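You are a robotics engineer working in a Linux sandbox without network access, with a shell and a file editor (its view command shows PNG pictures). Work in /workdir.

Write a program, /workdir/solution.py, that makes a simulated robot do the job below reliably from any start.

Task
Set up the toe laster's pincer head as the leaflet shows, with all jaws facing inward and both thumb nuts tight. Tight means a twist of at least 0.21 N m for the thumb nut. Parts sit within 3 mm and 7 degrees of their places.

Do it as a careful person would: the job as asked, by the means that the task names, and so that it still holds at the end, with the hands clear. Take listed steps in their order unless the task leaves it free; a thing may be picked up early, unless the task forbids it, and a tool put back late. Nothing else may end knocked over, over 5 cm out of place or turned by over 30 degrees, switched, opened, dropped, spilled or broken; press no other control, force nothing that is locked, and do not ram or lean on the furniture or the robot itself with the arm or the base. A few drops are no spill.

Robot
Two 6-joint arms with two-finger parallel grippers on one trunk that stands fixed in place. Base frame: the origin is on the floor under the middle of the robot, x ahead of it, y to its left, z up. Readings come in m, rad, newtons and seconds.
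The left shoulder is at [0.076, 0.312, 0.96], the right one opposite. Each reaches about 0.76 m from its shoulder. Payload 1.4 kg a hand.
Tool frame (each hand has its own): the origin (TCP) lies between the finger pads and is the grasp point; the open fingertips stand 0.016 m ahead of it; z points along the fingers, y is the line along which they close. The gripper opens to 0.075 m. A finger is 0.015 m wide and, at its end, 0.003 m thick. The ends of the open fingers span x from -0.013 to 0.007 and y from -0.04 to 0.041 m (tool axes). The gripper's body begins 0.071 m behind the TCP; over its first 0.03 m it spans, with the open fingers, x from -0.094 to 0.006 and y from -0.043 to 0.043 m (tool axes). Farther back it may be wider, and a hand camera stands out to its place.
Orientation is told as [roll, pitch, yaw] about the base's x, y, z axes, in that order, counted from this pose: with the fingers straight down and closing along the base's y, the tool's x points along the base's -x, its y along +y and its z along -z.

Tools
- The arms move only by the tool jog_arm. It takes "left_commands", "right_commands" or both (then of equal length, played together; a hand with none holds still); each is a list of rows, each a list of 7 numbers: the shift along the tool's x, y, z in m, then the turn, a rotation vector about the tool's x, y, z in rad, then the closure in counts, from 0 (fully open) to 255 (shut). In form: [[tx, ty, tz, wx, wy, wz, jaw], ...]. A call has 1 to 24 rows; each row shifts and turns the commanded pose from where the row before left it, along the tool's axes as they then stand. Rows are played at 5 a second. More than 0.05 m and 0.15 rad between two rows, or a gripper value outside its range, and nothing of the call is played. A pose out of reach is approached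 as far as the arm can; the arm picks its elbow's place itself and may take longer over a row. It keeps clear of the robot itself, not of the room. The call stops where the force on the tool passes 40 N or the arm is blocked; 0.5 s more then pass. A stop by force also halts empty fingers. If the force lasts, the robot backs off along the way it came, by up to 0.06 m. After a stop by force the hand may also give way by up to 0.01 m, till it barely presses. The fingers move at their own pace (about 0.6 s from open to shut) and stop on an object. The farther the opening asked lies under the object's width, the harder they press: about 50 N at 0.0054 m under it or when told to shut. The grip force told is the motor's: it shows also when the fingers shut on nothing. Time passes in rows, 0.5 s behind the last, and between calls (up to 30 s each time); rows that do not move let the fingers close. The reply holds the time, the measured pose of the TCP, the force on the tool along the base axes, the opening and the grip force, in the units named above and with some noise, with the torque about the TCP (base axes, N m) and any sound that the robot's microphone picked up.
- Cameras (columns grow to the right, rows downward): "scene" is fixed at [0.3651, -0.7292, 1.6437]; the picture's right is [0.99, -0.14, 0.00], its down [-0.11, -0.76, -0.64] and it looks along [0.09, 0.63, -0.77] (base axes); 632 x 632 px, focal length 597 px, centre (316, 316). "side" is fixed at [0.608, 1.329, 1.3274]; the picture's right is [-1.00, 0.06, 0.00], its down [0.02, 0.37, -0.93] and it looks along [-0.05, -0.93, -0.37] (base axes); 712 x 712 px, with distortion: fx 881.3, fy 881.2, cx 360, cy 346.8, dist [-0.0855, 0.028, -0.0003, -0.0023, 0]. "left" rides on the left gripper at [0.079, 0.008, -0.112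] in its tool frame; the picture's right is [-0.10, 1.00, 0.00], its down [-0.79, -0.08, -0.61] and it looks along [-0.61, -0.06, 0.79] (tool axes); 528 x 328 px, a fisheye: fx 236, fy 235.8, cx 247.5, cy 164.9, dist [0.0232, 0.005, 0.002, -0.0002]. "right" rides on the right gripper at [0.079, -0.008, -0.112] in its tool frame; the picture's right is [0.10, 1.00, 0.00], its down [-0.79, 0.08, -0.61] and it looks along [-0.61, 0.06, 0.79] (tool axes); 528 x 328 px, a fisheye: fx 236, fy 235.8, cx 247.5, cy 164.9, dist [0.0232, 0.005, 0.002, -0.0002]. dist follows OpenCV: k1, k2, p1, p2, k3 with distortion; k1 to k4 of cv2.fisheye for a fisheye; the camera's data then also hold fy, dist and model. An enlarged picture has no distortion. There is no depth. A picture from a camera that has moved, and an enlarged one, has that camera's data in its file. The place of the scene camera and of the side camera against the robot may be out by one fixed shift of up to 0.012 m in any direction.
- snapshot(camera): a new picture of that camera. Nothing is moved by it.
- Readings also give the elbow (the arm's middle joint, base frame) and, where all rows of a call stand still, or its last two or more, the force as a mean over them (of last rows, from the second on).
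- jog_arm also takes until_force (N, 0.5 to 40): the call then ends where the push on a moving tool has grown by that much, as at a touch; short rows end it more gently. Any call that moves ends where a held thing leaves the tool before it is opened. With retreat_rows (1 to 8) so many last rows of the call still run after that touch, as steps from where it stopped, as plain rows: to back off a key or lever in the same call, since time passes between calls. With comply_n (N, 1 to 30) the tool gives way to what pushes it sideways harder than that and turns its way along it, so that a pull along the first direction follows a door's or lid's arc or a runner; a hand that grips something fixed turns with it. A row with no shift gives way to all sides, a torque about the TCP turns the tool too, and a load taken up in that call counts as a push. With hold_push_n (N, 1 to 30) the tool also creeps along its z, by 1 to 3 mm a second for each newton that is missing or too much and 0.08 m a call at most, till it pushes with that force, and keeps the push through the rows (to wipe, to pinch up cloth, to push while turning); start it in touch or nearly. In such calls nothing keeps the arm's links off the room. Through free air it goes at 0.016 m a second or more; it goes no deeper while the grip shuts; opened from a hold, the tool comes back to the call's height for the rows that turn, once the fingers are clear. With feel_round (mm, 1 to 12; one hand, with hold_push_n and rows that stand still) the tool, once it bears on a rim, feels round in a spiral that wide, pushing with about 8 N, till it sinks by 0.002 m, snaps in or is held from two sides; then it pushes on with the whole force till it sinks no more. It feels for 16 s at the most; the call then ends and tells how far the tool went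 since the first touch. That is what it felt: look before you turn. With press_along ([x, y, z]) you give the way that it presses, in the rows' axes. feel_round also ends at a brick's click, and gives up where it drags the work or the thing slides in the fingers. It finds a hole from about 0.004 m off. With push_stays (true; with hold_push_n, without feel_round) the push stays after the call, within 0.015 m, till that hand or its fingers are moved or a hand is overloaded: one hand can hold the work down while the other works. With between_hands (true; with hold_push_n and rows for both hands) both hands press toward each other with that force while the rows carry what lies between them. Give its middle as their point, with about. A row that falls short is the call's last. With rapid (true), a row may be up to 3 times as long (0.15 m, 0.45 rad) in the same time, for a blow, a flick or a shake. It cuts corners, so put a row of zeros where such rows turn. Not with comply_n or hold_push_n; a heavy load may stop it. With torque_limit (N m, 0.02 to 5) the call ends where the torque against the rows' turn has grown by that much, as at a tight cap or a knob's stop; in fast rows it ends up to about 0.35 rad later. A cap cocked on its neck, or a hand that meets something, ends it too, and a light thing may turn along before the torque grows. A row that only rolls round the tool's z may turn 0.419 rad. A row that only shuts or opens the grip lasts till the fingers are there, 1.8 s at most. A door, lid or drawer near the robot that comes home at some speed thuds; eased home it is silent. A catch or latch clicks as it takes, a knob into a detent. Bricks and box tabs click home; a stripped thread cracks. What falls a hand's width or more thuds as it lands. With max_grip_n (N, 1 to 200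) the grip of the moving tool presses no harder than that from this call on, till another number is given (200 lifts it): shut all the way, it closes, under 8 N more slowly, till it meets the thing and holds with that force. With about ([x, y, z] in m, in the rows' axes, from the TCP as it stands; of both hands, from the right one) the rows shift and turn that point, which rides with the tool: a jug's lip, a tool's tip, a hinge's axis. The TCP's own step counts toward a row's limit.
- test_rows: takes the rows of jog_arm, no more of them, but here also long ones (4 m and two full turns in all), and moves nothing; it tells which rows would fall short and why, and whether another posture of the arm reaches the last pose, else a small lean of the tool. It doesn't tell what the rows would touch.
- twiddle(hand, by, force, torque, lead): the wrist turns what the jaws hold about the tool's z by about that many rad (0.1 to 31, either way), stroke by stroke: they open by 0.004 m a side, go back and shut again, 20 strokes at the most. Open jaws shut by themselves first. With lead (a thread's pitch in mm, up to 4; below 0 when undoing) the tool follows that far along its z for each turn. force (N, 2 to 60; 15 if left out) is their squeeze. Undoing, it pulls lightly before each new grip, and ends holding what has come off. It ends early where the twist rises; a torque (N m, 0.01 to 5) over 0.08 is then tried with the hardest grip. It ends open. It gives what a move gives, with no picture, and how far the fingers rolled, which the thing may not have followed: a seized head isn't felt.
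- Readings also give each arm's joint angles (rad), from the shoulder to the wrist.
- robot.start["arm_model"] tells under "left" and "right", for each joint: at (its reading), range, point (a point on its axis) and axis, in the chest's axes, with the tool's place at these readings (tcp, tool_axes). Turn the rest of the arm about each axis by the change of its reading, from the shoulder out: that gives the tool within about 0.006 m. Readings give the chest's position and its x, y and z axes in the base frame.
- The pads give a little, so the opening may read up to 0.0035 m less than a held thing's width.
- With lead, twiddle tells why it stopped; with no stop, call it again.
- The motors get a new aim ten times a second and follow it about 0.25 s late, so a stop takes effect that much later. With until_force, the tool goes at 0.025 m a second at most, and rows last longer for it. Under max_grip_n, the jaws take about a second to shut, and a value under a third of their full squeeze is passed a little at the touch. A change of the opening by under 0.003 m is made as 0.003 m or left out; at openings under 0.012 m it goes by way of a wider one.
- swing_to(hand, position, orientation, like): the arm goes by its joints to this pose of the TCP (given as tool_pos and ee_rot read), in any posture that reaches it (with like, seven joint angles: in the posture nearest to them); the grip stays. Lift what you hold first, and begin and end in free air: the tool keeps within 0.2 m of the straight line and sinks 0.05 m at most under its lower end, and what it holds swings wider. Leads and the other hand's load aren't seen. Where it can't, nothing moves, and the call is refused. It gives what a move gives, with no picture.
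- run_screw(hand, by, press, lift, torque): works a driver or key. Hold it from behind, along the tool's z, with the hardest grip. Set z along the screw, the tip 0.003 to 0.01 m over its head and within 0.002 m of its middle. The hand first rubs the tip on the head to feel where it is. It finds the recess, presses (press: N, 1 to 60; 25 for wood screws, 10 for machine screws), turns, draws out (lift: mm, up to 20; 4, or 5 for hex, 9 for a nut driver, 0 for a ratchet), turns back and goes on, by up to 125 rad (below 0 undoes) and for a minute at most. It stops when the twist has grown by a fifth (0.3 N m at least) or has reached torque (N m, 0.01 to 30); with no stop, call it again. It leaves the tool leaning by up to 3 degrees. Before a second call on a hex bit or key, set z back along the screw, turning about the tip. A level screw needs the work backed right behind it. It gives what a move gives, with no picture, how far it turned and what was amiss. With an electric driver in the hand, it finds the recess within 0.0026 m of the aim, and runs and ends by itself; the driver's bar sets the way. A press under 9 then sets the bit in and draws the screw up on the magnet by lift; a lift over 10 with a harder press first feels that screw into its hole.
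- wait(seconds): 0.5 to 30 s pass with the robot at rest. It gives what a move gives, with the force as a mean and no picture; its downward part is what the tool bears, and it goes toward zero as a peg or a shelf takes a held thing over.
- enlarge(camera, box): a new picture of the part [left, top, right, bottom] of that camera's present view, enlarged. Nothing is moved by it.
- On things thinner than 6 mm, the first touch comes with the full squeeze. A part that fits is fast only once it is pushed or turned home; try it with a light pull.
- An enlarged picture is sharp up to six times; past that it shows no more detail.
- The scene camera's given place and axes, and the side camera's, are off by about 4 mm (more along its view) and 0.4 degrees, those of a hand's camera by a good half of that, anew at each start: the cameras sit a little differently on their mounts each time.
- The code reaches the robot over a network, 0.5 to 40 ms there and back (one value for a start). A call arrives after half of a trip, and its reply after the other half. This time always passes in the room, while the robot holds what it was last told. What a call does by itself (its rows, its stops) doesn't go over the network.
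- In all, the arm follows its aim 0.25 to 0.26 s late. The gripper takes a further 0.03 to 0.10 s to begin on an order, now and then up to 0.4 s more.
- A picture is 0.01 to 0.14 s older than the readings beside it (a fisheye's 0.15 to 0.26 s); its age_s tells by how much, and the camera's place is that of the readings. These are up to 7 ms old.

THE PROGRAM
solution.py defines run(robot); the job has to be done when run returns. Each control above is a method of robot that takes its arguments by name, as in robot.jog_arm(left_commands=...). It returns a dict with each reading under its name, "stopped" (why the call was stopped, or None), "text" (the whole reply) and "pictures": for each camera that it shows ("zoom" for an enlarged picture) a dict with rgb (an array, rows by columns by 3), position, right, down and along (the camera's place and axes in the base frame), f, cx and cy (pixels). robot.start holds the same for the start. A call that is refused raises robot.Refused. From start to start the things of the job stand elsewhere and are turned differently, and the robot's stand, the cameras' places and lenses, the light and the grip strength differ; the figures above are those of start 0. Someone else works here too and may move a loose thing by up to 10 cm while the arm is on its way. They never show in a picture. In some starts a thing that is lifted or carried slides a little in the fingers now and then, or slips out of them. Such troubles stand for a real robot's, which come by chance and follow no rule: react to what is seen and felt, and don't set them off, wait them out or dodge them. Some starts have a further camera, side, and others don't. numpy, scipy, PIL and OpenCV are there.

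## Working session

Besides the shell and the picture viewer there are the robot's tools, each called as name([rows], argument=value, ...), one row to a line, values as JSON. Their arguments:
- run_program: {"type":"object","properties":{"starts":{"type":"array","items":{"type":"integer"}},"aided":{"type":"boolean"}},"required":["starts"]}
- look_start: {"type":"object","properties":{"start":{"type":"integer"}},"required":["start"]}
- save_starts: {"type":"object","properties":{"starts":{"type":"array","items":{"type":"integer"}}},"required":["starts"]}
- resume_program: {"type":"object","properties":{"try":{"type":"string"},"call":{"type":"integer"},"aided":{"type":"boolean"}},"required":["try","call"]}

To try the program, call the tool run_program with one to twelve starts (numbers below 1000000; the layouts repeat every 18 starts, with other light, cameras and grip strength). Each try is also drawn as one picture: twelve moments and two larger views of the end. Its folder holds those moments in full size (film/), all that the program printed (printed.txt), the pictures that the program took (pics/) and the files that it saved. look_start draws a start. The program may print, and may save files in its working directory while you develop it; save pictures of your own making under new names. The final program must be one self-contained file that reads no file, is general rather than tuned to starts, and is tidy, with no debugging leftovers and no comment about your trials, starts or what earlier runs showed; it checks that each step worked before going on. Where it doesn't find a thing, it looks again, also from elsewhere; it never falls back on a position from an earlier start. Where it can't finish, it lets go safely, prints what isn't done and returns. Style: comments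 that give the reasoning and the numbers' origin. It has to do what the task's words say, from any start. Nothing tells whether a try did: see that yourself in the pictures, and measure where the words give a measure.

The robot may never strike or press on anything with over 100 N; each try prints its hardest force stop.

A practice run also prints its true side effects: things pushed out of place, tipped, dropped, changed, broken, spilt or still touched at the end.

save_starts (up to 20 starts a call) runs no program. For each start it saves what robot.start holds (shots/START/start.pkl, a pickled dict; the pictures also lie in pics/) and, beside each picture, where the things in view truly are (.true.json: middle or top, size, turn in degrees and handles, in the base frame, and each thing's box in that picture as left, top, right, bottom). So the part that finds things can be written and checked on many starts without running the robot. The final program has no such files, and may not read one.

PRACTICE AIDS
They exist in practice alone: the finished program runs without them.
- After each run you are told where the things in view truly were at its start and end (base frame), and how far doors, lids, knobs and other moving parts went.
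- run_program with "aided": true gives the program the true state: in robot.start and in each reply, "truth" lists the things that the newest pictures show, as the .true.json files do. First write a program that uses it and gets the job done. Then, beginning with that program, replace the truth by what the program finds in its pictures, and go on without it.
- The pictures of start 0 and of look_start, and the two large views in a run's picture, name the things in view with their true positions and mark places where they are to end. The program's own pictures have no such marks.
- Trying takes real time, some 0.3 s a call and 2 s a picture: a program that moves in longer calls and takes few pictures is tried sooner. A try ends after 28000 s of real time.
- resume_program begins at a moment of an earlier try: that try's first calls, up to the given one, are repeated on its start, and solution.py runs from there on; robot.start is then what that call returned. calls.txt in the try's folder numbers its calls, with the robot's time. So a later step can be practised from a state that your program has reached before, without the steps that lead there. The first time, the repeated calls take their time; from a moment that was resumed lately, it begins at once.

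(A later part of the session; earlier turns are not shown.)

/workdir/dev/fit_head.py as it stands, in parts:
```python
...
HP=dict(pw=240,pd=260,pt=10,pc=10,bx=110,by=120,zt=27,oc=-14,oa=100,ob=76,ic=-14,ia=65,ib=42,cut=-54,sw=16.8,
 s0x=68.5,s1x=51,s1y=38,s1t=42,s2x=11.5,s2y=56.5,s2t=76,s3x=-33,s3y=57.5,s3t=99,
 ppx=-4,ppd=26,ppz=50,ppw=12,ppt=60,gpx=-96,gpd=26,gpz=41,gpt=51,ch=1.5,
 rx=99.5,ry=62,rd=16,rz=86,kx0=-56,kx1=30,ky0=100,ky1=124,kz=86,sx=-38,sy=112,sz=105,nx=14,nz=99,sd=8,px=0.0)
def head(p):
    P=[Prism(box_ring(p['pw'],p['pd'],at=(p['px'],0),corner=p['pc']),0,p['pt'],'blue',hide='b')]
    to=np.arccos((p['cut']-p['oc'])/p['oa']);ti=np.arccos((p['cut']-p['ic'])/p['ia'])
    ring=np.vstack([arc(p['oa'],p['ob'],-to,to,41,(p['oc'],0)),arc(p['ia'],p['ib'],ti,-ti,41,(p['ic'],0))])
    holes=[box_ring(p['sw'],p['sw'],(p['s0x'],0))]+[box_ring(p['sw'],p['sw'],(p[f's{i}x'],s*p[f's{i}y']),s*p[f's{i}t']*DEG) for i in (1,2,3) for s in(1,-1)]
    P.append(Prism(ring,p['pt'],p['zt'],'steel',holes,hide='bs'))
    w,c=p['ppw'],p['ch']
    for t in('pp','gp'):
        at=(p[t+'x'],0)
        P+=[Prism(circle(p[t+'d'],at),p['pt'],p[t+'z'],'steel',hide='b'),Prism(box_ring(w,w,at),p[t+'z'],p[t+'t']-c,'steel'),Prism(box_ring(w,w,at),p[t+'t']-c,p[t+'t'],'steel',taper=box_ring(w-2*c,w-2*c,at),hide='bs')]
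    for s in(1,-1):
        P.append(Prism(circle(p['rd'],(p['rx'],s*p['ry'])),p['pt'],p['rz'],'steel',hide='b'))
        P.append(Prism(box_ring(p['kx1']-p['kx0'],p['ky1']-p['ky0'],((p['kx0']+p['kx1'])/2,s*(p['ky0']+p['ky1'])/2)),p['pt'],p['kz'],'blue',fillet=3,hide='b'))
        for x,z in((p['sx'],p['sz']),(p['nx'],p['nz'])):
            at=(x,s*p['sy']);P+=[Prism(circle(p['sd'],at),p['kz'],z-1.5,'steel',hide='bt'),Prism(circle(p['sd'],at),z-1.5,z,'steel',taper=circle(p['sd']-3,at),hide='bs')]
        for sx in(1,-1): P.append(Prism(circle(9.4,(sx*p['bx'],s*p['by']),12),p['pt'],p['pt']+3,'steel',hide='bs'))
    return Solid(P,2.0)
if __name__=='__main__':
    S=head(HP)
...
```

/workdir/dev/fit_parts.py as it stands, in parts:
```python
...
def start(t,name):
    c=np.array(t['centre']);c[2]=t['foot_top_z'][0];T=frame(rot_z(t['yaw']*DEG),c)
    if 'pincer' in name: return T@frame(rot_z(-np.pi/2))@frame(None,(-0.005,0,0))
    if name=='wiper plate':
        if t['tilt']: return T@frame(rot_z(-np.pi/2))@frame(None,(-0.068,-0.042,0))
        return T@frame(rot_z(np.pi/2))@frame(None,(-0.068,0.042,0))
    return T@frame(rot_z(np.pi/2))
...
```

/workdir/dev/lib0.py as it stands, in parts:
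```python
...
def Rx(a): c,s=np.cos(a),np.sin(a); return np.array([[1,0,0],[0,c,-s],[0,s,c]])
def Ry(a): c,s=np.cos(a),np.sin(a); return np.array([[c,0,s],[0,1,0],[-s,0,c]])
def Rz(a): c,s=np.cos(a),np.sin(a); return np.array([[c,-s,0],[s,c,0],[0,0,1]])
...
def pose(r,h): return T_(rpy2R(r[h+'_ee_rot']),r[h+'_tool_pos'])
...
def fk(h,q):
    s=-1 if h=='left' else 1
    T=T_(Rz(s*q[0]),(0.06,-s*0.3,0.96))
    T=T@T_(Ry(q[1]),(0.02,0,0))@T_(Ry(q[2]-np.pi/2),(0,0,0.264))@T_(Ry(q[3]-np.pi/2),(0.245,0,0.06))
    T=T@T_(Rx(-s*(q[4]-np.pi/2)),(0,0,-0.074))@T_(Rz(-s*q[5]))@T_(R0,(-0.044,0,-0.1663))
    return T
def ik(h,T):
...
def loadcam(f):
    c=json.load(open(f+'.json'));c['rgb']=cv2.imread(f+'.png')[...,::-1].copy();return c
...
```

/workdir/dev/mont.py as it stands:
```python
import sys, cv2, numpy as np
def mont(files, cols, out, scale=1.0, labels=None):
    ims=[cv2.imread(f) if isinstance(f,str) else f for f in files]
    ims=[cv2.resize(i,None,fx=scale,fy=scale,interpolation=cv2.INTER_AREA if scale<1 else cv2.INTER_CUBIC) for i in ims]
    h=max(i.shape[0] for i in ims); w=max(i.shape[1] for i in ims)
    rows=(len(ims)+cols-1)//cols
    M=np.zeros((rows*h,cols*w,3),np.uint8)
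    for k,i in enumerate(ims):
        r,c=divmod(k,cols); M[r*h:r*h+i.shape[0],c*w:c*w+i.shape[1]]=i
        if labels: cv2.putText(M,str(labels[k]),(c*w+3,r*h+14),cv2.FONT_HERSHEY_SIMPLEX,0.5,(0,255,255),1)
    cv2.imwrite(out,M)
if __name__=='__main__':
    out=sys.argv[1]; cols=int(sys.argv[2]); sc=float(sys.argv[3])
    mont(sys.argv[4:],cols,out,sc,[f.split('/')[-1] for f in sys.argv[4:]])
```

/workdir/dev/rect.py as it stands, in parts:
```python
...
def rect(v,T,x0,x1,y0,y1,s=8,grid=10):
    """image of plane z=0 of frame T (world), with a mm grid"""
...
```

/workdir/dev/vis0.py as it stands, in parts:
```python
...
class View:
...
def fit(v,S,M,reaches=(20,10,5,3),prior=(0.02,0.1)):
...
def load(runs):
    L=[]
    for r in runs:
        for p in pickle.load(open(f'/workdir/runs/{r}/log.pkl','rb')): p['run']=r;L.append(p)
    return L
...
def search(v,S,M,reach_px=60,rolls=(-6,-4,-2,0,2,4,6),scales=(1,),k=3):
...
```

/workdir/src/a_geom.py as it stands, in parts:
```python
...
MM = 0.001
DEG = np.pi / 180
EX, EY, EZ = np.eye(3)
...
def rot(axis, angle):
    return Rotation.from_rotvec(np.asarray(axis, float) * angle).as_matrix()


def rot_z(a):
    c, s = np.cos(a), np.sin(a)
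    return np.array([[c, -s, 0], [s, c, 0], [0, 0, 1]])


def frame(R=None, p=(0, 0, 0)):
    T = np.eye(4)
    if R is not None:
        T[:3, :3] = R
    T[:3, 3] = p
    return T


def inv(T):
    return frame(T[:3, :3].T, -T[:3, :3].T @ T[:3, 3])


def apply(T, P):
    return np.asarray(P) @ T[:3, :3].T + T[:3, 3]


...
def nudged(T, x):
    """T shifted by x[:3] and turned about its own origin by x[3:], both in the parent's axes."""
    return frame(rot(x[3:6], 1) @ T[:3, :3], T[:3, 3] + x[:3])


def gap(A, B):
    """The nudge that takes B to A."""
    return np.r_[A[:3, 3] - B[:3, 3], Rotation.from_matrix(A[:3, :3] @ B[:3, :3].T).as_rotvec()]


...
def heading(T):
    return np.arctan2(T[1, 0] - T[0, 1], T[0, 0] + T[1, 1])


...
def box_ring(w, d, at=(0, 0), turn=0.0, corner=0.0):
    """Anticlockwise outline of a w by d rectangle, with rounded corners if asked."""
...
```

run_program(starts=[5,3,8], aided=true)

```text
start 5: the program ran to its end; ended at 285 s after 426 calls; force stops 0; side effects: none; picture: runs/007_start5/film.png
truly, at the start (base frame, m): toe pincer middle [0.309, -0.224, 0.777], turned -58.0 degrees; corner pincer middle [0.465, 0.298, 0.777], turned 146.0 degrees; corner pincer middle [0.36, -0.437, 0.777], turned 40.0 degrees; side pincer middle [0.221, 0.323, 0.783], turned -85.0 degrees; side pincer middle [0.27, -0.263, 0.783], turned -89.0 degrees; side pincer middle [0.23, 0.232, 0.783], turned -85.0 degrees; side pincer middle [0.234, 0.186, 0.783], turned -85.0 degrees; insole pad middle [0.428, 0.17, 0.75], turned 79.0 degrees; last guide middle [0.232, -0.483, 0.759], turned 79.0 degrees; wiper plate middle [0.365, 0.365, 0.745], turned 173.0 degrees; wiper plate middle [0.506, -0.315, 0.745], turned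 96.0 degrees; thumb nut middle [0.443, 0.232, 0.748], turned -90.0 degrees; thumb nut middle [0.201, -0.33, 0.748], turned 71.0 degrees; pincer holder middle [0.232, 0.255, 0.75], turned -85.0 degrees; pincer holder middle [0.276, -0.318, 0.75], turned -89.0 degrees; leaflet middle [0.66, 0.028, 0.873], turned -93.0 degrees
truly, at the end (base frame, m): toe pincer middle [0.309, -0.224, 0.777], turned -58.0 degrees; corner pincer middle [0.465, 0.298, 0.777], turned 146.0 degrees; corner pincer middle [0.36, -0.437, 0.777], turned 40.0 degrees; side pincer middle [0.221, 0.323, 0.783], turned -85.0 degrees; side pincer middle [0.27, -0.263, 0.783], turned -89.0 degrees; side pincer middle [0.23, 0.232, 0.783], turned -85.0 degrees; side pincer middle [0.234, 0.186, 0.783], turned -85.0 degrees; insole pad middle [0.428, 0.17, 0.75], turned 79.0 degrees; last guide middle [0.232, -0.483, 0.759], turned 79.0 degrees; wiper plate middle [0.365, 0.365, 0.745], turned 173.0 degrees; wiper plate middle [0.506, -0.315, 0.745], turned 96.0 degrees; thumb nut middle [0.443, 0.232, 0.748], turned -90.0 degrees; thumb nut middle [0.201, -0.33, 0.748], turned 71.0 degrees; pincer holder middle [0.276, -0.318, 0.75], turned -89.0 degrees; pincer holder middle [0.232, 0.255, 0.75], turned -85.0 degrees
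head [ 0.3892 -0.0526  0.77  ]
177

start 3: the program crashed; ended at 254 s after 396 calls; force stops 0; side effects: none; picture: runs/007_start3/film.png
truly, at the start (base frame, m): toe pincer middle [0.317, -0.395, 0.777], turned 139.0 degrees; corner pincer middle [0.289, 0.331, 0.777], turned -159.0 degrees; corner pincer middle [0.45, -0.272, 0.777], turned 61.0 degrees; side pincer middle [0.258, 0.139, 0.783], turned -113.0 degrees; side pincer middle [0.204, -0.329, 0.783], turned -76.0 degrees; side pincer middle [0.222, 0.054, 0.783], turned -113.0 degrees; side pincer middle [0.204, 0.012, 0.783], turned -113.0 degrees; insole pad middle [0.383, 0.091, 0.75], turned -168.0 degrees; last guide middle [0.322, -0.452, 0.759], turned -179.0 degrees; wiper plate middle [0.476, 0.255, 0.745], turned 84.0 degrees; wiper plate middle [0.512, -0.444, 0.745], turned 98.0 degrees; thumb nut middle [0.554, 0.08, 0.748], turned 169.0 degrees; thumb nut middle [0.507, -0.334, 0.748], turned 67.0 degrees; pincer holder middle [0.235, 0.073, 0.75], turned -113.0 degrees; pincer holder middle [0.221, -0.381, 0.75], turned -76.0 degrees; leaflet middle [0.705, -0.133, 0.873], turned -89.0 degrees
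truly, at the end (base frame, m): toe pincer middle [0.317, -0.395, 0.777], turned 139.0 degrees; corner pincer middle [0.289, 0.331, 0.777], turned -159.0 degrees; corner pincer middle [0.45, -0.272, 0.777], turned 61.0 degrees; side pincer middle [0.258, 0.139, 0.783], turned -113.0 degrees; side pincer middle [0.204, -0.329, 0.783], turned -76.0 degrees; side pincer middle [0.222, 0.054, 0.783], turned -113.0 degrees; side pincer middle [0.204, 0.012, 0.783], turned -113.0 degrees; insole pad middle [0.383, 0.091, 0.75], turned -168.0 degrees; last guide middle [0.322, -0.452, 0.759], turned -179.0 degrees; wiper plate middle [0.476, 0.255, 0.745], turned 84.0 degrees; wiper plate middle [0.512, -0.444, 0.745], turned 98.0 degrees; thumb nut middle [0.554, 0.08, 0.748], turned 169.0 degrees; thumb nut middle [0.507, -0.334, 0.748], turned 67.0 degrees; pincer holder middle [0.235, 0.073, 0.75], turned -113.0 degrees; pincer holder middle [0.221, -0.381, 0.75], turned -76.0 degrees; leaflet middle [0.705, -0.133, 0.873], turned -89.0 degrees
head [ 0.4423 -0.1832  0.77  ]
Traceback (most recent call last):
  File "solution.py", line 42, in run
    T=T_(R0,(H[0]-0.03,H[1]+s*0.15,0.92));swing(robot,h,T)
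                                          ~~~~~^^^^^^^^^^^
  File "/workdir/dev/lib0.py", line 58, in swing
    return robot.swing_to(hand=h,position=[float(x) for x in T[:3,3]],orientation=[float(x) for x in R2rpy(T[:3,:3])])
           ~~~~~~~~~~~~~~^^^^^^^^^^^^^^^^^^^^^^^^^^^^^^^^^^^^^^^^^^^^^^^^^^^^^^^^^^^^^^^^^^^^^^^^^^^^^^^^^^^^^^^^^^^^^
Refused: it found no way there; nothing moved

start 8: the program crashed; ended at 263 s after 396 calls; force stops 0; side effects: none; picture: runs/007_start8/film.png
truly, at the start (base frame, m): toe pincer middle [0.37, -0.253, 0.777], turned -60.0 degrees; corner pincer middle [0.318, 0.331, 0.777], turned 136.0 degrees; corner pincer middle [0.476, -0.251, 0.777], turned -44.0 degrees; side pincer middle [0.247, 0.224, 0.783], turned -80.0 degrees; side pincer middle [0.293, -0.364, 0.783], turned -87.0 degrees; side pincer middle [0.263, 0.134, 0.783], turned -80.0 degrees; side pincer middle [0.27, 0.088, 0.783], turned -80.0 degrees; insole pad middle [0.505, 0.092, 0.75], turned 45.0 degrees; last guide middle [0.462, -0.569, 0.759], turned 118.0 degrees; wiper plate middle [0.458, 0.319, 0.745], turned 98.0 degrees; wiper plate middle [0.519, -0.377, 0.745], turned 110.0 degrees; thumb nut middle [0.365, 0.09, 0.748], turned 148.0 degrees; thumb nut middle [0.247, -0.163, 0.748], turned 170.0 degrees; pincer holder middle [0.263, 0.157, 0.75], turned -80.0 degrees; pincer holder middle [0.3, -0.419, 0.75], turned -87.0 degrees
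truly, at the end (base frame, m): toe pincer middle [0.37, -0.253, 0.777], turned -60.0 degrees; corner pincer middle [0.318, 0.331, 0.777], turned 136.0 degrees; corner pincer middle [0.476, -0.251, 0.777], turned -44.0 degrees; side pincer middle [0.247, 0.224, 0.783], turned -80.0 degrees; side pincer middle [0.293, -0.364, 0.783], turned -87.0 degrees; side pincer middle [0.263, 0.134, 0.783], turned -80.0 degrees; side pincer middle [0.27, 0.088, 0.783], turned -80.0 degrees; insole pad middle [0.505, 0.092, 0.75], turned 45.0 degrees; last guide middle [0.462, -0.569, 0.759], turned 118.0 degrees; wiper plate middle [0.458, 0.319, 0.745], turned 98.0 degrees; wiper plate middle [0.519, -0.377, 0.745], turned 110.0 degrees; thumb nut middle [0.365, 0.09, 0.748], turned 148.0 degrees; thumb nut middle [0.247, -0.163, 0.748], turned 170.0 degrees; pincer holder middle [0.263, 0.157, 0.75], turned -80.0 degrees; pincer holder middle [0.3, -0.419, 0.75], turned -87.0 degrees; leaflet middle [0.767, -0.055, 0.873], turned -84.0 degrees
head [ 0.4785 -0.1808  0.77  ]
Traceback (most recent call last):
  File "solution.py", line 42, in run
    T=T_(R0,(H[0]-0.03,H[1]+s*0.15,0.92));swing(robot,h,T)
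                                          ~~~~~^^^^^^^^^^^
  File "/workdir/dev/lib0.py", line 58, in swing
    return robot.swing_to(hand=h,position=[float(x) for x in T[:3,3]],orientation=[float(x) for x in R2rpy(T[:3,:3])])
           ~~~~~~~~~~~~~~^^^^^^^^^^^^^^^^^^^^^^^^^^^^^^^^^^^^^^^^^^^^^^^^^^^^^^^^^^^^^^^^^^^^^^^^^^^^^^^^^^^^^^^^^^^^^
Refused: it found no way there; nothing moved
```

```bash
cd /workdir; ls runs
```

```text
002_start0
004_start1
005_start15
005_start5
006_start15
006_start5
007_start3
007_start5
007_start8
```

```bash
cd /workdir/dev; cat > cal1.py <<'EOF'
from fit_head import *
import lib0,glob
HP2=dict(HP,pw=250,pd=270,pt=12,pc=15,zt=29.8,oc=-12,oa=98,ob=78,ic=-12,ia=63,ib=43,cut=-52,sw=16.6,sl=18.6,s0x=68,s1x=50.1,s1y=37.8,s1t=47.2,s2x=11.4,s2y=57.3,s2t=77.2,s3x=-31.3,s3y=58.1,s3t=100.5,ppx=-4,ppd=25,ppz=50,ppw=12,ppt=62.5,gpx=-95,gpd=25,gpz=40,gpt=52.7,ch=1.7,rx=98.8,ry=62,rd=16,rz=88,kx0=-56,kx1=30,ky0=99,ky1=125,kz=88,sx=-38,sy=112,sz=107,nx=14,nz=101,sd=8.2)
src=open('/workdir/dev/fit_head.py').read().split("if __name__")[0].replace("box_ring(p['sw'],p['sw'],","box_ring(p['sl'],p['sw'],").replace("0,p['pt'],'blue',hide='b')","0,p['pt'],'blue',fillet=1,hide='b')")
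exec(src)
S=head(HP2)
if __name__=='__main__':
  for run,c in [(a.split(':')[0],eval(a.split(':')[1])) for a in sys.argv[1:]]:
    fs=sorted(glob.glob(f'/workdir/runs/{run}/pics/*_zoom.json'));pics=[lib0.loadcam(f[:-5]) for f in fs]
    v=View(pics[0]);best=(0,)
    for yaw in range(-21,22,3):
        M=search(v,S,inv(v.pose)@frame(rot_z(yaw*DEG),(*c,0.74)),90,(0,));M,sc=fit(v,S,M,(6,4,3),(0.001,0.003))
        if sc>best[0]: best=(sc,M,yaw)
    Hw=v.pose@best[1];Hw=frame(rot_z(heading(Hw)),Hw[:3,3]+(Hw[:3,3]-v.pose[:3,3])*(0.74-Hw[2,3])/(Hw[2,3]-v.pose[2,3]));print(run,best[0],Hw[:3,3],heading(Hw)/DEG)
    out=[]
    for i,p in enumerate(pics[1:],1):
        if p['rgb'].shape[0]!=528: continue
        v=View(p);best=(0,)
        for sc0 in (1,0.93,1.07):
            M=search(v,S,inv(v.pose)@Hw,int(v.f*0.2),(-6,-3,0,3,6),(sc0,));M,sc=fit(v,S,M,(14,10,8,6,4,3),(0.02,0.1))
            if sc>best[0]: best=(sc,M)
            if sc>0.55: break
        out.append((i,best[0],best[1],v.pose))
    print(np.round([o[1] for o in out],2))
    pickle.dump((Hw,out),open(f'cal_{run}.pkl','wb'))
EOF
export OMP_NUM_THREADS=1 OPENBLAS_NUM_THREADS=1
(python3 cal1.py "007_start5:(0.389,-0.053)" & python3 cal1.py "007_start3:(0.442,-0.183)" "007_start8:(0.478,-0.18)"; wait)
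python3 - <<'EOF'
import sys; sys.path.insert(0,'/workdir/dev')
from vis0 import *
L=load(['007_start5'])
sel=[(i,p) for i,p in enumerate(L) if p['tag'][0]=='grip'][:8:1]
sel=[sel[k] for k in (0,1,3,5,7)]+[(i,p) for i,p in enumerate(L) if p['tag'][0]=='body'][:7]
mont([cv2.resize(p['rgb'][...,::-1],(390,390),interpolation=cv2.INTER_AREA) for i,p in sel],4,'/workdir/view/a.png',1,[f"{i} {p['tag'][1]}" for i,p in sel])
EOF
```

```text
007_start5 0.8014107026166696 [ 0.3827 -0.0328  0.74  ] 0.051528402107211636
[0.76 0.64 0.7  0.59 0.66 0.71 0.65 0.55 0.62 0.64 0.7  0.78 0.78 0.79 0.78 0.78 0.78 0.77 0.78 0.77 0.78 0.76 0.76 0.75 0.77 0.74 0.74 0.75 0.75 0.7  0.74 0.79 0.68
 0.76 0.72 0.68 0.69 0.68 0.68 0.68 0.67 0.68 0.67 0.69 0.68 0.7  0.69 0.71 0.76 0.75 0.58 0.67 0.76 0.66 0.67 0.73 0.76 0.64 0.66 0.72 0.7  0.73 0.73 0.73 0.73 0.74
 0.73 0.72 0.73 0.71 0.72 0.69 0.75 0.39 0.74 0.36 0.76 0.44 0.76 0.43 0.75 0.72 0.48 0.74 0.77 0.72 0.52 0.7  0.7  0.75 0.57 0.77 0.77 0.76 0.76 0.76 0.76 0.76 0.76
 0.75 0.76 0.75 0.75 0.76 0.64 0.67 0.67 0.73 0.63 0.41 0.75 0.69 0.66 0.74 0.7  0.78 0.77 0.78 0.79 0.79 0.79 0.78 0.78 0.77 0.77 0.76 0.77 0.76 0.61 0.74 0.6  0.6
 0.73 0.71 0.71 0.72 0.69 0.65 0.67 0.59 0.6  0.58 0.58 0.59 0.59 0.58 0.58 0.56 0.55 0.58 0.56 0.61 0.73 0.52 0.75 0.65 0.77 0.72 0.78 0.75]
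007_start3 0.18949394148103152 [ 0.3811 -0.1962  0.74  ] -3.4232023546746735
[0.24 0.29 0.29 0.3  0.24 0.21 0.29 0.2  0.27 0.28 0.22 0.23 0.24 0.22 0.22 0.23 0.21 0.25 0.21 0.25 0.29 0.26 0.24 0.24 0.26 0.27 0.21 0.27 0.28 0.3  0.23 0.23 0.21
 0.21 0.23 0.21 0.22 0.22 0.22 0.22 0.23 0.2  0.21 0.21 0.23 0.22 0.22 0.21 0.26 0.26 0.22 0.27 0.23 0.31 0.22 0.24 0.22 0.22 0.22 0.22 0.21 0.21 0.23 0.23 0.23 0.21
 0.22 0.22 0.22 0.22 0.24 0.21 0.24 0.34 0.22 0.18 0.24 0.15 0.23 0.2  0.26 0.21 0.3  0.24 0.27 0.3  0.23 0.27 0.3  0.24 0.22 0.22 0.22 0.21 0.21 0.2  0.2  0.22 0.22
 0.22 0.2  0.21 0.22 0.21 0.24 0.22 0.26 0.2  0.25 0.26 0.43 0.2  0.26 0.28 0.25 0.21 0.2  0.18 0.18 0.19 0.2  0.18 0.18 0.2  0.17 0.19 0.2  0.21 0.29 0.27 0.2  0.28
 0.18 0.21 0.32 0.46 0.2  0.23 0.2  0.23 0.27 0.23 0.25 0.25 0.25 0.23 0.24 0.23 0.26 0.25 0.23 0.27]
007_start8 0.21107345647479672 [ 0.4397 -0.1054  0.74  ] -0.4066379714208921
[0.8  0.63 0.73 0.61 0.8  0.78 0.4  0.61 0.78 0.74 0.72 0.68 0.68 0.69 0.69 0.68 0.68 0.67 0.69 0.67 0.66 0.64 0.65 0.6  0.8  0.72 0.67 0.77 0.64 0.71 0.22 0.65 0.75
 0.55 0.72 0.62 0.63 0.64 0.63 0.62 0.61 0.62 0.6  0.64 0.62 0.65 0.65 0.66 0.81 0.79 0.54 0.66 0.71 0.52 0.62 0.81 0.78 0.8  0.79 0.42 0.41 0.4  0.42 0.41 0.41 0.41
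 0.4  0.43 0.43 0.45 0.43 0.49 0.77 0.72 0.77 0.79 0.77 0.77 0.77 0.76 0.79 0.77 0.62 0.81 0.69 0.74 0.73 0.73 0.55 0.82 0.72 0.81 0.81 0.8  0.81 0.81 0.81 0.8  0.8
 0.8  0.79 0.81 0.8  0.8  0.69 0.79 0.81 0.78 0.71 0.55 0.81 0.7  0.77 0.75 0.8  0.79 0.79 0.78 0.78 0.78 0.78 0.77 0.78 0.75 0.72 0.75 0.75 0.76 0.79 0.78 0.73 0.68
 0.6  0.72 0.78 0.7  0.76 0.53 0.78 0.72 0.72 0.72 0.72 0.7  0.73 0.67 0.71 0.6  0.6  0.61 0.59 0.64]
```

View /workdir/view/a.png

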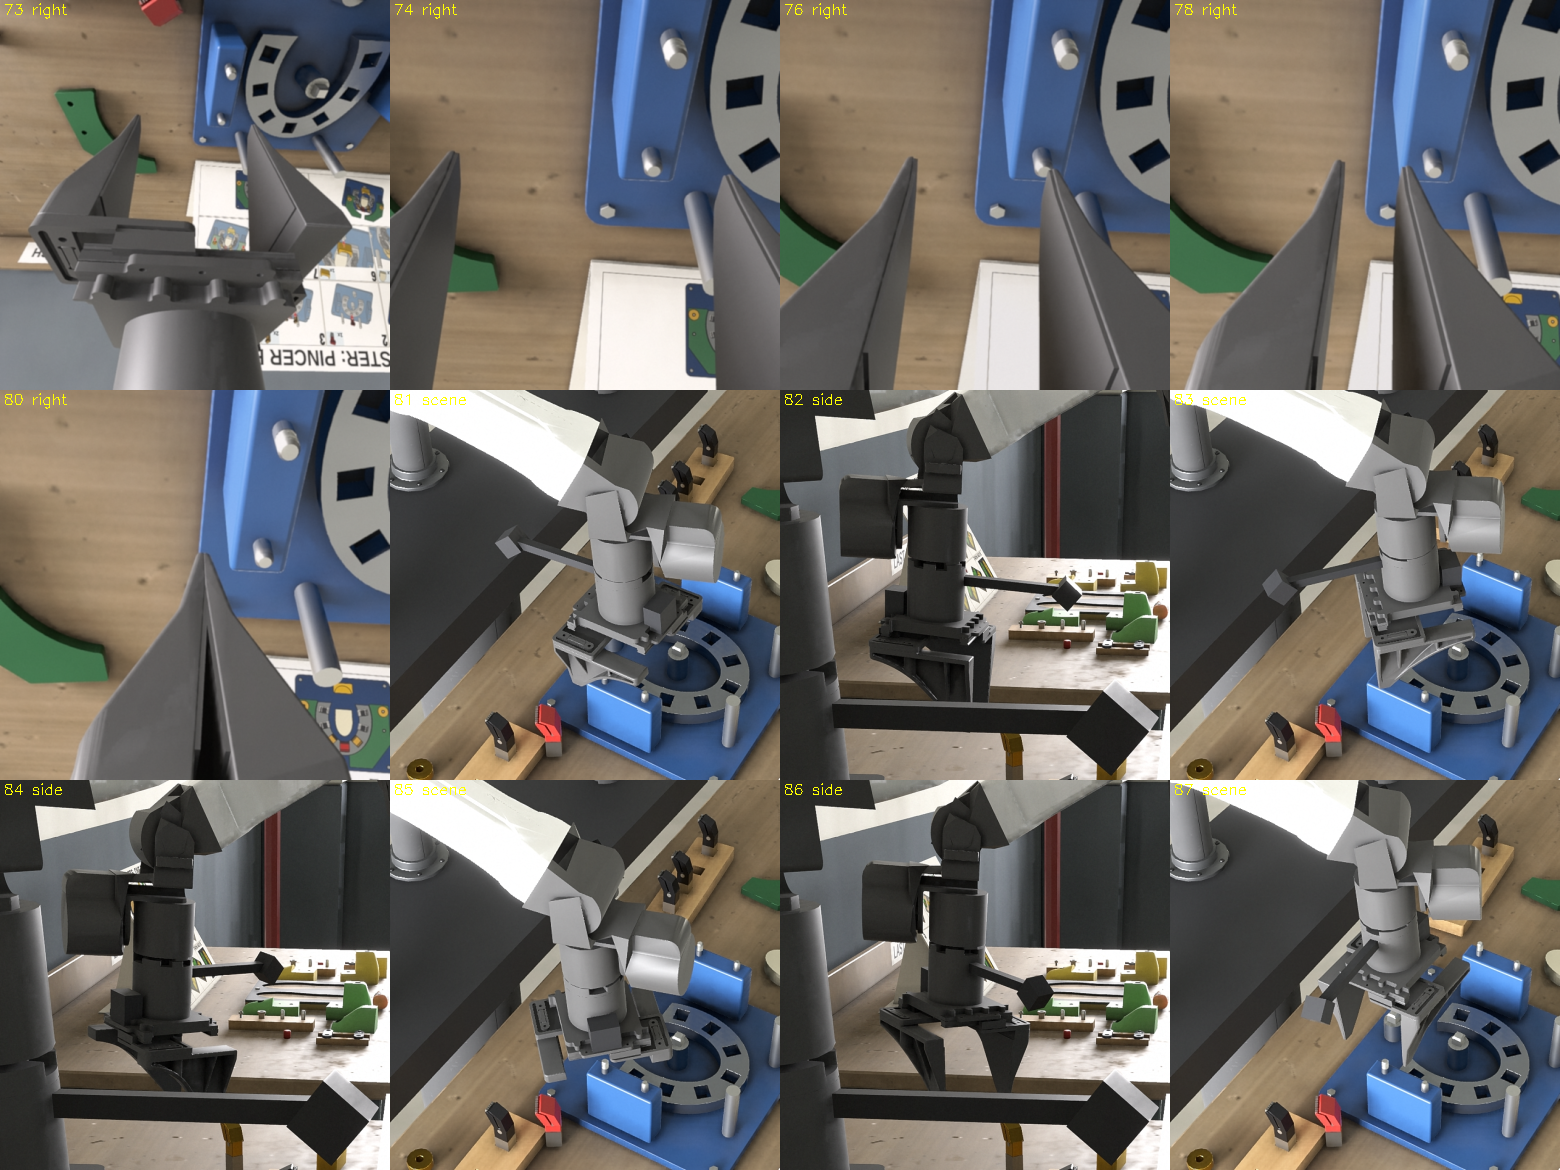

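```bash
cd /workdir/dev; export OMP_NUM_THREADS=1 OPENBLAS_NUM_THREADS=1; python3 cal1.py "007_start3:(0.38,-0.12)" | head -3; cat > cal2.py <<'EOF'
from vis0 import *
import lib0
from scipy.optimize import least_squares
def chain(h,q):
    s=-1 if h=='left' else 1
    F=[];T=frame(lib0.Rz(s*q[0]),(0.06,-s*0.3,0.96));F.append((T,s*EZ))
    T=T@frame(lib0.Ry(q[1]),(0.02,0,0));F.append((T,EY))
    T=T@frame(lib0.Ry(q[2]-np.pi/2),(0,0,0.264));F.append((T,EY))
    T=T@frame(lib0.Ry(q[3]-np.pi/2),(0.245,0,0.06));F.append((T,EY))
    T=T@frame(lib0.Rx(-s*(q[4]-np.pi/2)),(0,0,-0.074));F.append((T,-s*EX))
    T=T@frame(lib0.Rz(-s*q[5]));F.append((T,-s*EZ))
    return F,T@frame(lib0.R0,(-0.044,0,-0.1663))
def grav(h,q):
    F,T=chain(h,q)
    ms=[(1,apply(F[1][0],[0,0,0.15]),1.0),(2,apply(F[2][0],[0.12,0,0.05]),0.8),(3,apply(F[3][0],[0.04,0,-0.06]),0.45),(4,apply(F[4][0],[0,0,-0.03]),0.35),(5,apply(F[5][0],[0,0,-0.075]),0.6)]
    return np.array([sum(np.cross(p-F[j][0][:3,3],-9.81*m*EZ)@(F[j][0][:3,:3]@F[j][1]) for k,p,m in ms if k>=j) for j in range(6)])
import json
def data(run):
    Hw,out=pickle.load(open(f'cal_{run}.pkl','rb'))
    s=pickle.load(open(f"/workdir/shots/{run.split('start')[1]}/start.pkl",'rb'))
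    D={'left':[],'right':[]};mount={}
    for h in D: mount[h]=inv(lib0.pose(s,h))@View(s['pictures'][h]).pose
    h='right';last=0
    for i,sc,M,C in out:
        if i-last>4: h='left'
        last=i
        q=lib0.ik(h,C@inv(mount[h]))
        if sc>0.55 and q is not None: D[h].append((i,q,M,C))
    return Hw,D,mount
if __name__=='__main__':
  for run in ('007_start5','007_start8','007_start3'):
    Hw,D,mount=data(run)
    for h in D:
        G=np.array([grav(h,d[1]) for d in D[h]])
        def res(x,use):
            H=nudged(Hw,[x[0],x[1],0,0,0,x[2]]);r=[]
            for d,g in zip(D[h],G):
                q=d[1]+x[3:9]+use[0]*x[15:21]*g+use[1]*x[21:27]*np.tanh(g/0.03)
                C=lib0.fk(h,q)@frame(rot(x[12:15],1),x[9:12])@mount[h]
                Ct=H@inv(d[2]);e=gap(C,Ct)
                e[:3]=apply(C@d[2],[0,0,0.03])-apply(H,[0,0,0.03])
                r.append(np.r_[e[:3]/MM,e[3:]/DEG*3])
            return np.r_[np.ravel(r),x[3:]*1]
        for use in((0,0),(1,0),(1,1)):
            o=least_squares(res,np.zeros(27),args=(use,),loss='soft_l1',x_scale=0.01);x=o.x;r=o.fun[:-24].reshape(-1,6)
            print(run,h,len(r),use,'rms mm',r[:,:3].std(0).round(2),'deg',(r[:,3:].std(0)/3).round(2))
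        print('   H',(x[:2]*1000).round(1),round(x[2]/DEG,2),'off',(x[3:9]/DEG).round(2),'mount',(x[9:12]*1000).round(1),(x[12:15]/DEG).round(2),'\n   k',(x[15:21]/DEG).round(2),'play',(x[21:27]/DEG).round(2))
        if run=='007_start5' and h=='right':
            for d,g,rr in list(zip(D[h],G,r))[5:26]: print(d[0],(rr/[1,1,1,3,3,3]).round(2),g.round(2))
EOF
python3 cal2.py
```

```text
007_start3 0.20220355205779497 [ 0.3567 -0.1973  0.74  ] -20.654185040181332
[0.2  0.2  0.31 0.25 0.23 0.2  0.25 0.21 0.23 0.27 0.19 0.2  0.2  0.21 0.21 0.21 0.2  0.21 0.2  0.23 0.26 0.23 0.19 0.21 0.23 0.19 0.23 0.26 0.23 0.24 0.24 0.22 0.2
 0.19 0.2  0.19 0.19 0.2  0.2  0.2  0.19 0.19 0.19 0.18 0.21 0.22 0.22 0.19 0.26 0.24 0.24 0.23 0.22 0.2  0.22 0.19 0.2  0.22 0.2  0.21 0.2  0.21 0.21 0.2  0.2  0.21
007_start5 left 75 (0, 0) rms mm [1.02 1.05 0.61] deg [0.16 0.18 0.19]
007_start5 left 75 (1, 0) rms mm [0.54 1.14 0.7 ] deg [0.14 0.11 0.16]
007_start5 left 75 (1, 1) rms mm [0.44 1.11 0.67] deg [0.14 0.1  0.16]
   H [153.3 308.1] 44.16 off [-43.99  -0.25  -0.31  -0.25   1.19   1.63] mount [ 2.2 -0.8 -2. ] [-0.24 -0.12 -1.63] 
   k [-0.    0.06  0.2   0.18  0.16 -0.  ] play [ 0.   -0.25 -0.31  0.14  0.05  0.  ]
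007_start5 right 76 (0, 0) rms mm [1.06 1.2  0.55] deg [0.14 0.19 0.15]
007_start5 right 76 (1, 0) rms mm [0.86 0.89 0.5 ] deg [0.1  0.11 0.14]
007_start5 right 76 (1, 1) rms mm [0.88 0.84 0.47] deg [0.08 0.1  0.14]
   H [-133.5  113.8] 27.95 off [28.33 -0.42 -0.19 -5.08  1.69  1.23] mount [ 0.5 -2.6 -1.4] [ 0.01 -0.08  1.24] 
   k [-0.    0.08  0.06  0.33  1.01  0.  ] play [-0.   -0.42 -0.19  0.13  0.01  0.  ]
6 [-1.69  0.17  0.51 -0.04 -0.06  0.08] [ 0.    4.12  4.38  0.11  0.33 -0.  ]
7 [-0.81  0.88  0.53 -0.02  0.11  0.13] [ 0.    9.96  4.86  0.39 -0.1   0.  ]
8 [ 0.19 -0.31 -0.29 -0.03 -0.08 -0.1 ] [ 0.    4.88  4.84  0.69  0.22 -0.  ]
9 [ 0.65  2.48 -0.1  -0.01  0.09 -0.01] [ 0.   10.43  4.48  0.01  0.27 -0.  ]
10 [ 0.01 -1.68 -0.33 -0.16  0.15 -0.08] [ 0.    6.87  4.49  0.1  -0.09  0.  ]
11 [-0.34  0.23  1.12  0.04  0.03  0.11] [ 0.    5.92  4.66  0.24 -0.09 -0.  ]
12 [-1.09  0.58  0.43  0.1   0.11  0.15] [ 0.    8.27  4.72  0.25 -0.17 -0.  ]
13 [-0.8   0.28  0.14  0.12  0.12  0.14] [ 0.    8.27  4.72  0.25 -0.17  0.  ]
14 [ 1.25 -0.26  0.09  0.1   0.11 -0.14] [ 0.    8.3   4.72  0.25 -0.17  0.  ]
15 [ 0.6   0.11  0.2   0.17  0.12 -0.1 ] [ 0.    8.29  4.71  0.24 -0.17 -0.  ]
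16 [ 0.95 -0.26  0.19  0.06  0.11 -0.11] [ 0.    8.34  4.7   0.23 -0.18  0.  ]
17 [ 0.97 -0.04 -0.05  0.11  0.14 -0.14] [ 0.    8.39  4.7   0.23 -0.18 -0.  ]
18 [ 0.85 -0.24  0.15  0.09  0.11 -0.09] [ 0.    8.35  4.67  0.19 -0.18 -0.  ]
19 [ 0.7  -0.04 -0.12  0.15  0.15 -0.1 ] [ 0.    8.39  4.7   0.23 -0.18  0.  ]
20 [ 0.63 -0.18  0.07  0.08  0.12 -0.11] [ 0.    8.31  4.61  0.13 -0.18 -0.  ]
21 [ 0.93 -0.73  0.23 -0.03  0.12 -0.09] [ 0.    8.32  4.6   0.13 -0.2  -0.  ]
22 [ 0.09 -0.22 -0.06  0.05  0.23 -0.08] [ 0.    8.32  4.6   0.12 -0.16 -0.  ]
23 [ 0.42 -0.1   0.1   0.1   0.23 -0.17] [ 0.    8.32  4.6   0.12 -0.16 -0.  ]
24 [ 0.6  -1.05  0.09 -0.06  0.2  -0.03] [ 0.    8.32  4.59  0.12 -0.16  0.  ]
25 [-1.5   1.09 -0.17  0.12  0.2   0.15] [ 0.    8.75  4.41 -0.05 -0.11 -0.  ]
26 [-1.82  0.62  0.32  0.13  0.07  0.24] [ 0.    4.28  4.94  0.55  0.12 -0.  ]
007_start8 left 70 (0, 0) rms mm [1.15 0.84 1.12] deg [0.15 0.16 0.18]
007_start8 left 70 (1, 0) rms mm [1.12 0.69 1.16] deg [0.12 0.15 0.18]
007_start8 left 70 (1, 1) rms mm [1.11 0.66 1.13] deg [0.12 0.15 0.18]
   H [-387.5 -136. ] -43.41 off [43.89 -0.4   1.61 -0.    1.13 -0.86] mount [ 0.5 -2.2 -3.6] [-0.23 -0.02  0.87] 
   k [ 0.    0.09 -0.43  0.55 -0.37  0.  ] play [ 0.   -0.4   1.61  0.03  0.07  0.  ]
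007_start8 right 63 (0, 0) rms mm [4.6  1.04 5.81] deg [0.99 0.46 0.79]
007_start8 right 63 (1, 0) rms mm [4.61 0.9  5.75] deg [1.   0.44 0.79]
007_start8 right 63 (1, 1) rms mm [4.62 0.89 5.76] deg [1.   0.43 0.79]
   H [  34.7 -295.9] -41.03 off [-40.59  -0.31   0.51  -1.44   2.48   0.22] mount [-0.3  2.3  0.3] [ 0.22 -0.07  0.21] 
   k [ 0.    0.05 -0.13  0.65 -0.16 -0.  ] play [ 0.   -0.31  0.51  0.04  0.04  0.  ]
007_start3 left 0 (0, 0) rms mm [nan nan nan] deg [nan nan nan]
007_start3 left 0 (1, 0) rms mm [nan nan nan] deg [nan nan nan]
007_start3 left 0 (1, 1) rms mm [nan nan nan] deg [nan nan nan]
   H [0. 0.] 0.0 off [0. 0. 0. 0. 0. 0.] mount [0. 0. 0.] [0. 0. 0.] 
   k [0. 0. 0. 0. 0. 0.] play [0. 0. 0. 0. 0. 0.]
007_start3 right 0 (0, 0) rms mm [nan nan nan] deg [nan nan nan]
007_start3 right 0 (1, 0) rms mm [nan nan nan] deg [nan nan nan]
007_start3 right 0 (1, 1) rms mm [nan nan nan] deg [nan nan nan]
   H [0. 0.] 0.0 off [0. 0. 0. 0. 0. 0.] mount [0. 0. 0.] [0. 0. 0.] 
   k [0. 0. 0. 0. 0. 0.] play [0. 0. 0. 0. 0. 0.]
numpy/_core/_methods.py:222: RuntimeWarning: Degrees of freedom <= 0 for slice
  ret = _var(a, axis=axis, dtype=dtype, out=out, ddof=ddof,
numpy/_core/_methods.py:180: RuntimeWarning: invalid value encountered in divide
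  arrmean = um.true_divide(arrmean, div, out=arrmean,
numpy/_core/_methods.py:211: RuntimeWarning: invalid value encountered in divide
  ret = um.true_divide(
```

```bash
cd /workdir/dev; export OMP_NUM_THREADS=1 OPENBLAS_NUM_THREADS=1; cat > cal3.py <<'EOF'
from cal2 import *
from rect import rect
L=load(['007_start5'])
for h in('right','left'):
    E=[];G=[];prev=None
    for i,p in enumerate(L):
        if p['tag'][:2]!=('head',h): continue
        qc=lib0.ik(h,p['cmd']);qr=lib0.q6(p['read'],h)
        if qc is None: continue
        if h=='right' and 11<i<26: print(i,((qr-qc)*1000).round(0),((qc-prev)*1000).round(0))
        if prev is not None and len(p['tag'])==2: E.append(qr-qc);G.append(np.c_[grav(h,qr),np.sign(qc-prev)])
        prev=qc
    E=np.array(E);G=np.array(G)
    for j in range(6):
        A=np.c_[G[:,j],np.ones(len(E))];x=np.linalg.lstsq(A,E[:,j]*1000,rcond=None)[0];print(h,j,'mrad per Nm, dir, const',x.round(2),'res',(A@x-E[:,j]*1000).std().round(1))
# finger inner face from own camera
ims=[]
for i in(73,75):
    p=L[i];v=View(p);T=lib0.pose(p['read'],'right');w=p['read']['right_gripper_width']
    ims.append(rect(v,T@frame(np.array([EX,-EZ,EY]).T,(0,w/2,0)),-70,20,-25,90,6,10))
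p=L[82];v=View(p);T=lib0.pose(p['read'],'right')
ims.append(rect(v,T@frame(np.array([-EX,-EZ,-EY]).T@np.diag([-1,1,-1]),(0,0.0,0)),-170,130,-30,300,2.1,20))
mont(ims,3,'../view/a.png')
s=pickle.load(open('/workdir/shots/6/start.pkl','rb'))
EOF
python3 cal3.py; cd ..; python3 dev/mont.py view/b.png 2 1 shots/18/pics/000_side.png shots/5/pics/000_scene.png; cat shots/18/pics/000_side.json shots/18/pics/000_scene.json
```

```text
12 [ -4. -13.  10. -12. -10.  -6.] [  27.  370. -561.  202.  151. 1212.]
13 [ -4. -13.  10. -12. -10.  -4.] [20. -0.  0. -0.  0.  0.]
14 [  2.  -9.   7. -10. -10.  -4.] [-40.   0.  -0.   0.   0.  -0.]
15 [ 4.  9.  7. -6. -6. -2.] [  0. -20.  -0.   0.   0.   0.]
16 [  4. -19.   5.  -5.  -4.  -2.] [-0. 40.  0. -0. -0. -0.]
17 [  4. -12.  13.  -5.  -4.  -1.] [  0.  -0. -20.   0.   0.   0.]
18 [  4. -12.   1.  -6.  -3.  -2.] [ 0.  0. 40. -0. -0.  0.]
19 [  2. -10.   1.  11.  -4.  -2.] [  0.   0.  -0. -40.   0.   0.]
20 [  2. -10.   1.  -8.  -1.  -1.] [-0.  0.  0. 80. -0. -0.]
21 [ 2. -7.  1. -5. -8. -2.] [ 0.  0.  0.  0. 40.  0.]
22 [ 2. -7.  1. -3.  8. -1.] [  0.  -0.   0.  -0. -80.  -0.]
23 [  1.  -7.   1.  -3.   6. -14.] [ 0.  0. -0.  0.  0. 60.]
24 [ 1. -5.  1. -1.  8.  9.] [   0.    0.    0.    0.    0. -120.]
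25 [ -3. -11. -10.   4.  14.  -4.] [-308.  111.   -6.   22. -106.  428.]
right 0 mrad per Nm, dir, const [ 0.   -1.45 -0.23] res 2.0
right 1 mrad per Nm, dir, const [  0.19 -11.28  -1.06] res 3.8
right 2 mrad per Nm, dir, const [ 0.68 -6.41 -3.6 ] res 7.9
right 3 mrad per Nm, dir, const [ 2.28 -2.4  -2.34] res 10.5
right 4 mrad per Nm, dir, const [ 1.93 -8.09  0.41] res 2.4
right 5 mrad per Nm, dir, const [-0.  -6.1  1. ] res 3.1
left 0 mrad per Nm, dir, const [ 0.   -2.81  0.77] res 3.0
left 1 mrad per Nm, dir, const [  0.61 -11.65  -3.34] res 2.6
left 2 mrad per Nm, dir, const [-1.32 -8.18  6.73] res 3.2
left 3 mrad per Nm, dir, const [ 3.39 -7.16 -2.67] res 3.8
left 4 mrad per Nm, dir, const [ 2.14 -7.47 -0.33] res 2.2
left 5 mrad per Nm, dir, const [-0.   -7.62 -0.14] res 2.3
{"position": [-0.3196, 1.529, 1.4218], "right": [-0.8602, -0.5099, 0.0], "down": [-0.1652, 0.2788, -0.946], "along": [0.4824, -0.8138, -0.3241], "f": 881.3, "cx": 360.0, "cy": 346.8, "fy": 881.2, "dist": [-0.0855, 0.028, -0.0003, -0.0023, 0], "model": "radial", "age_s": 0.099}{"position": [0.4811, 1.1559, 1.7121], "right": [-0.9998, 0.0176, 0.0], "down": [0.0112, 0.6357, -0.7719], "along": [-0.0136, -0.7718, -0.6358], "f": 831.8, "cx": 316.0, "cy": 316.0, "age_s": 0.092}
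```

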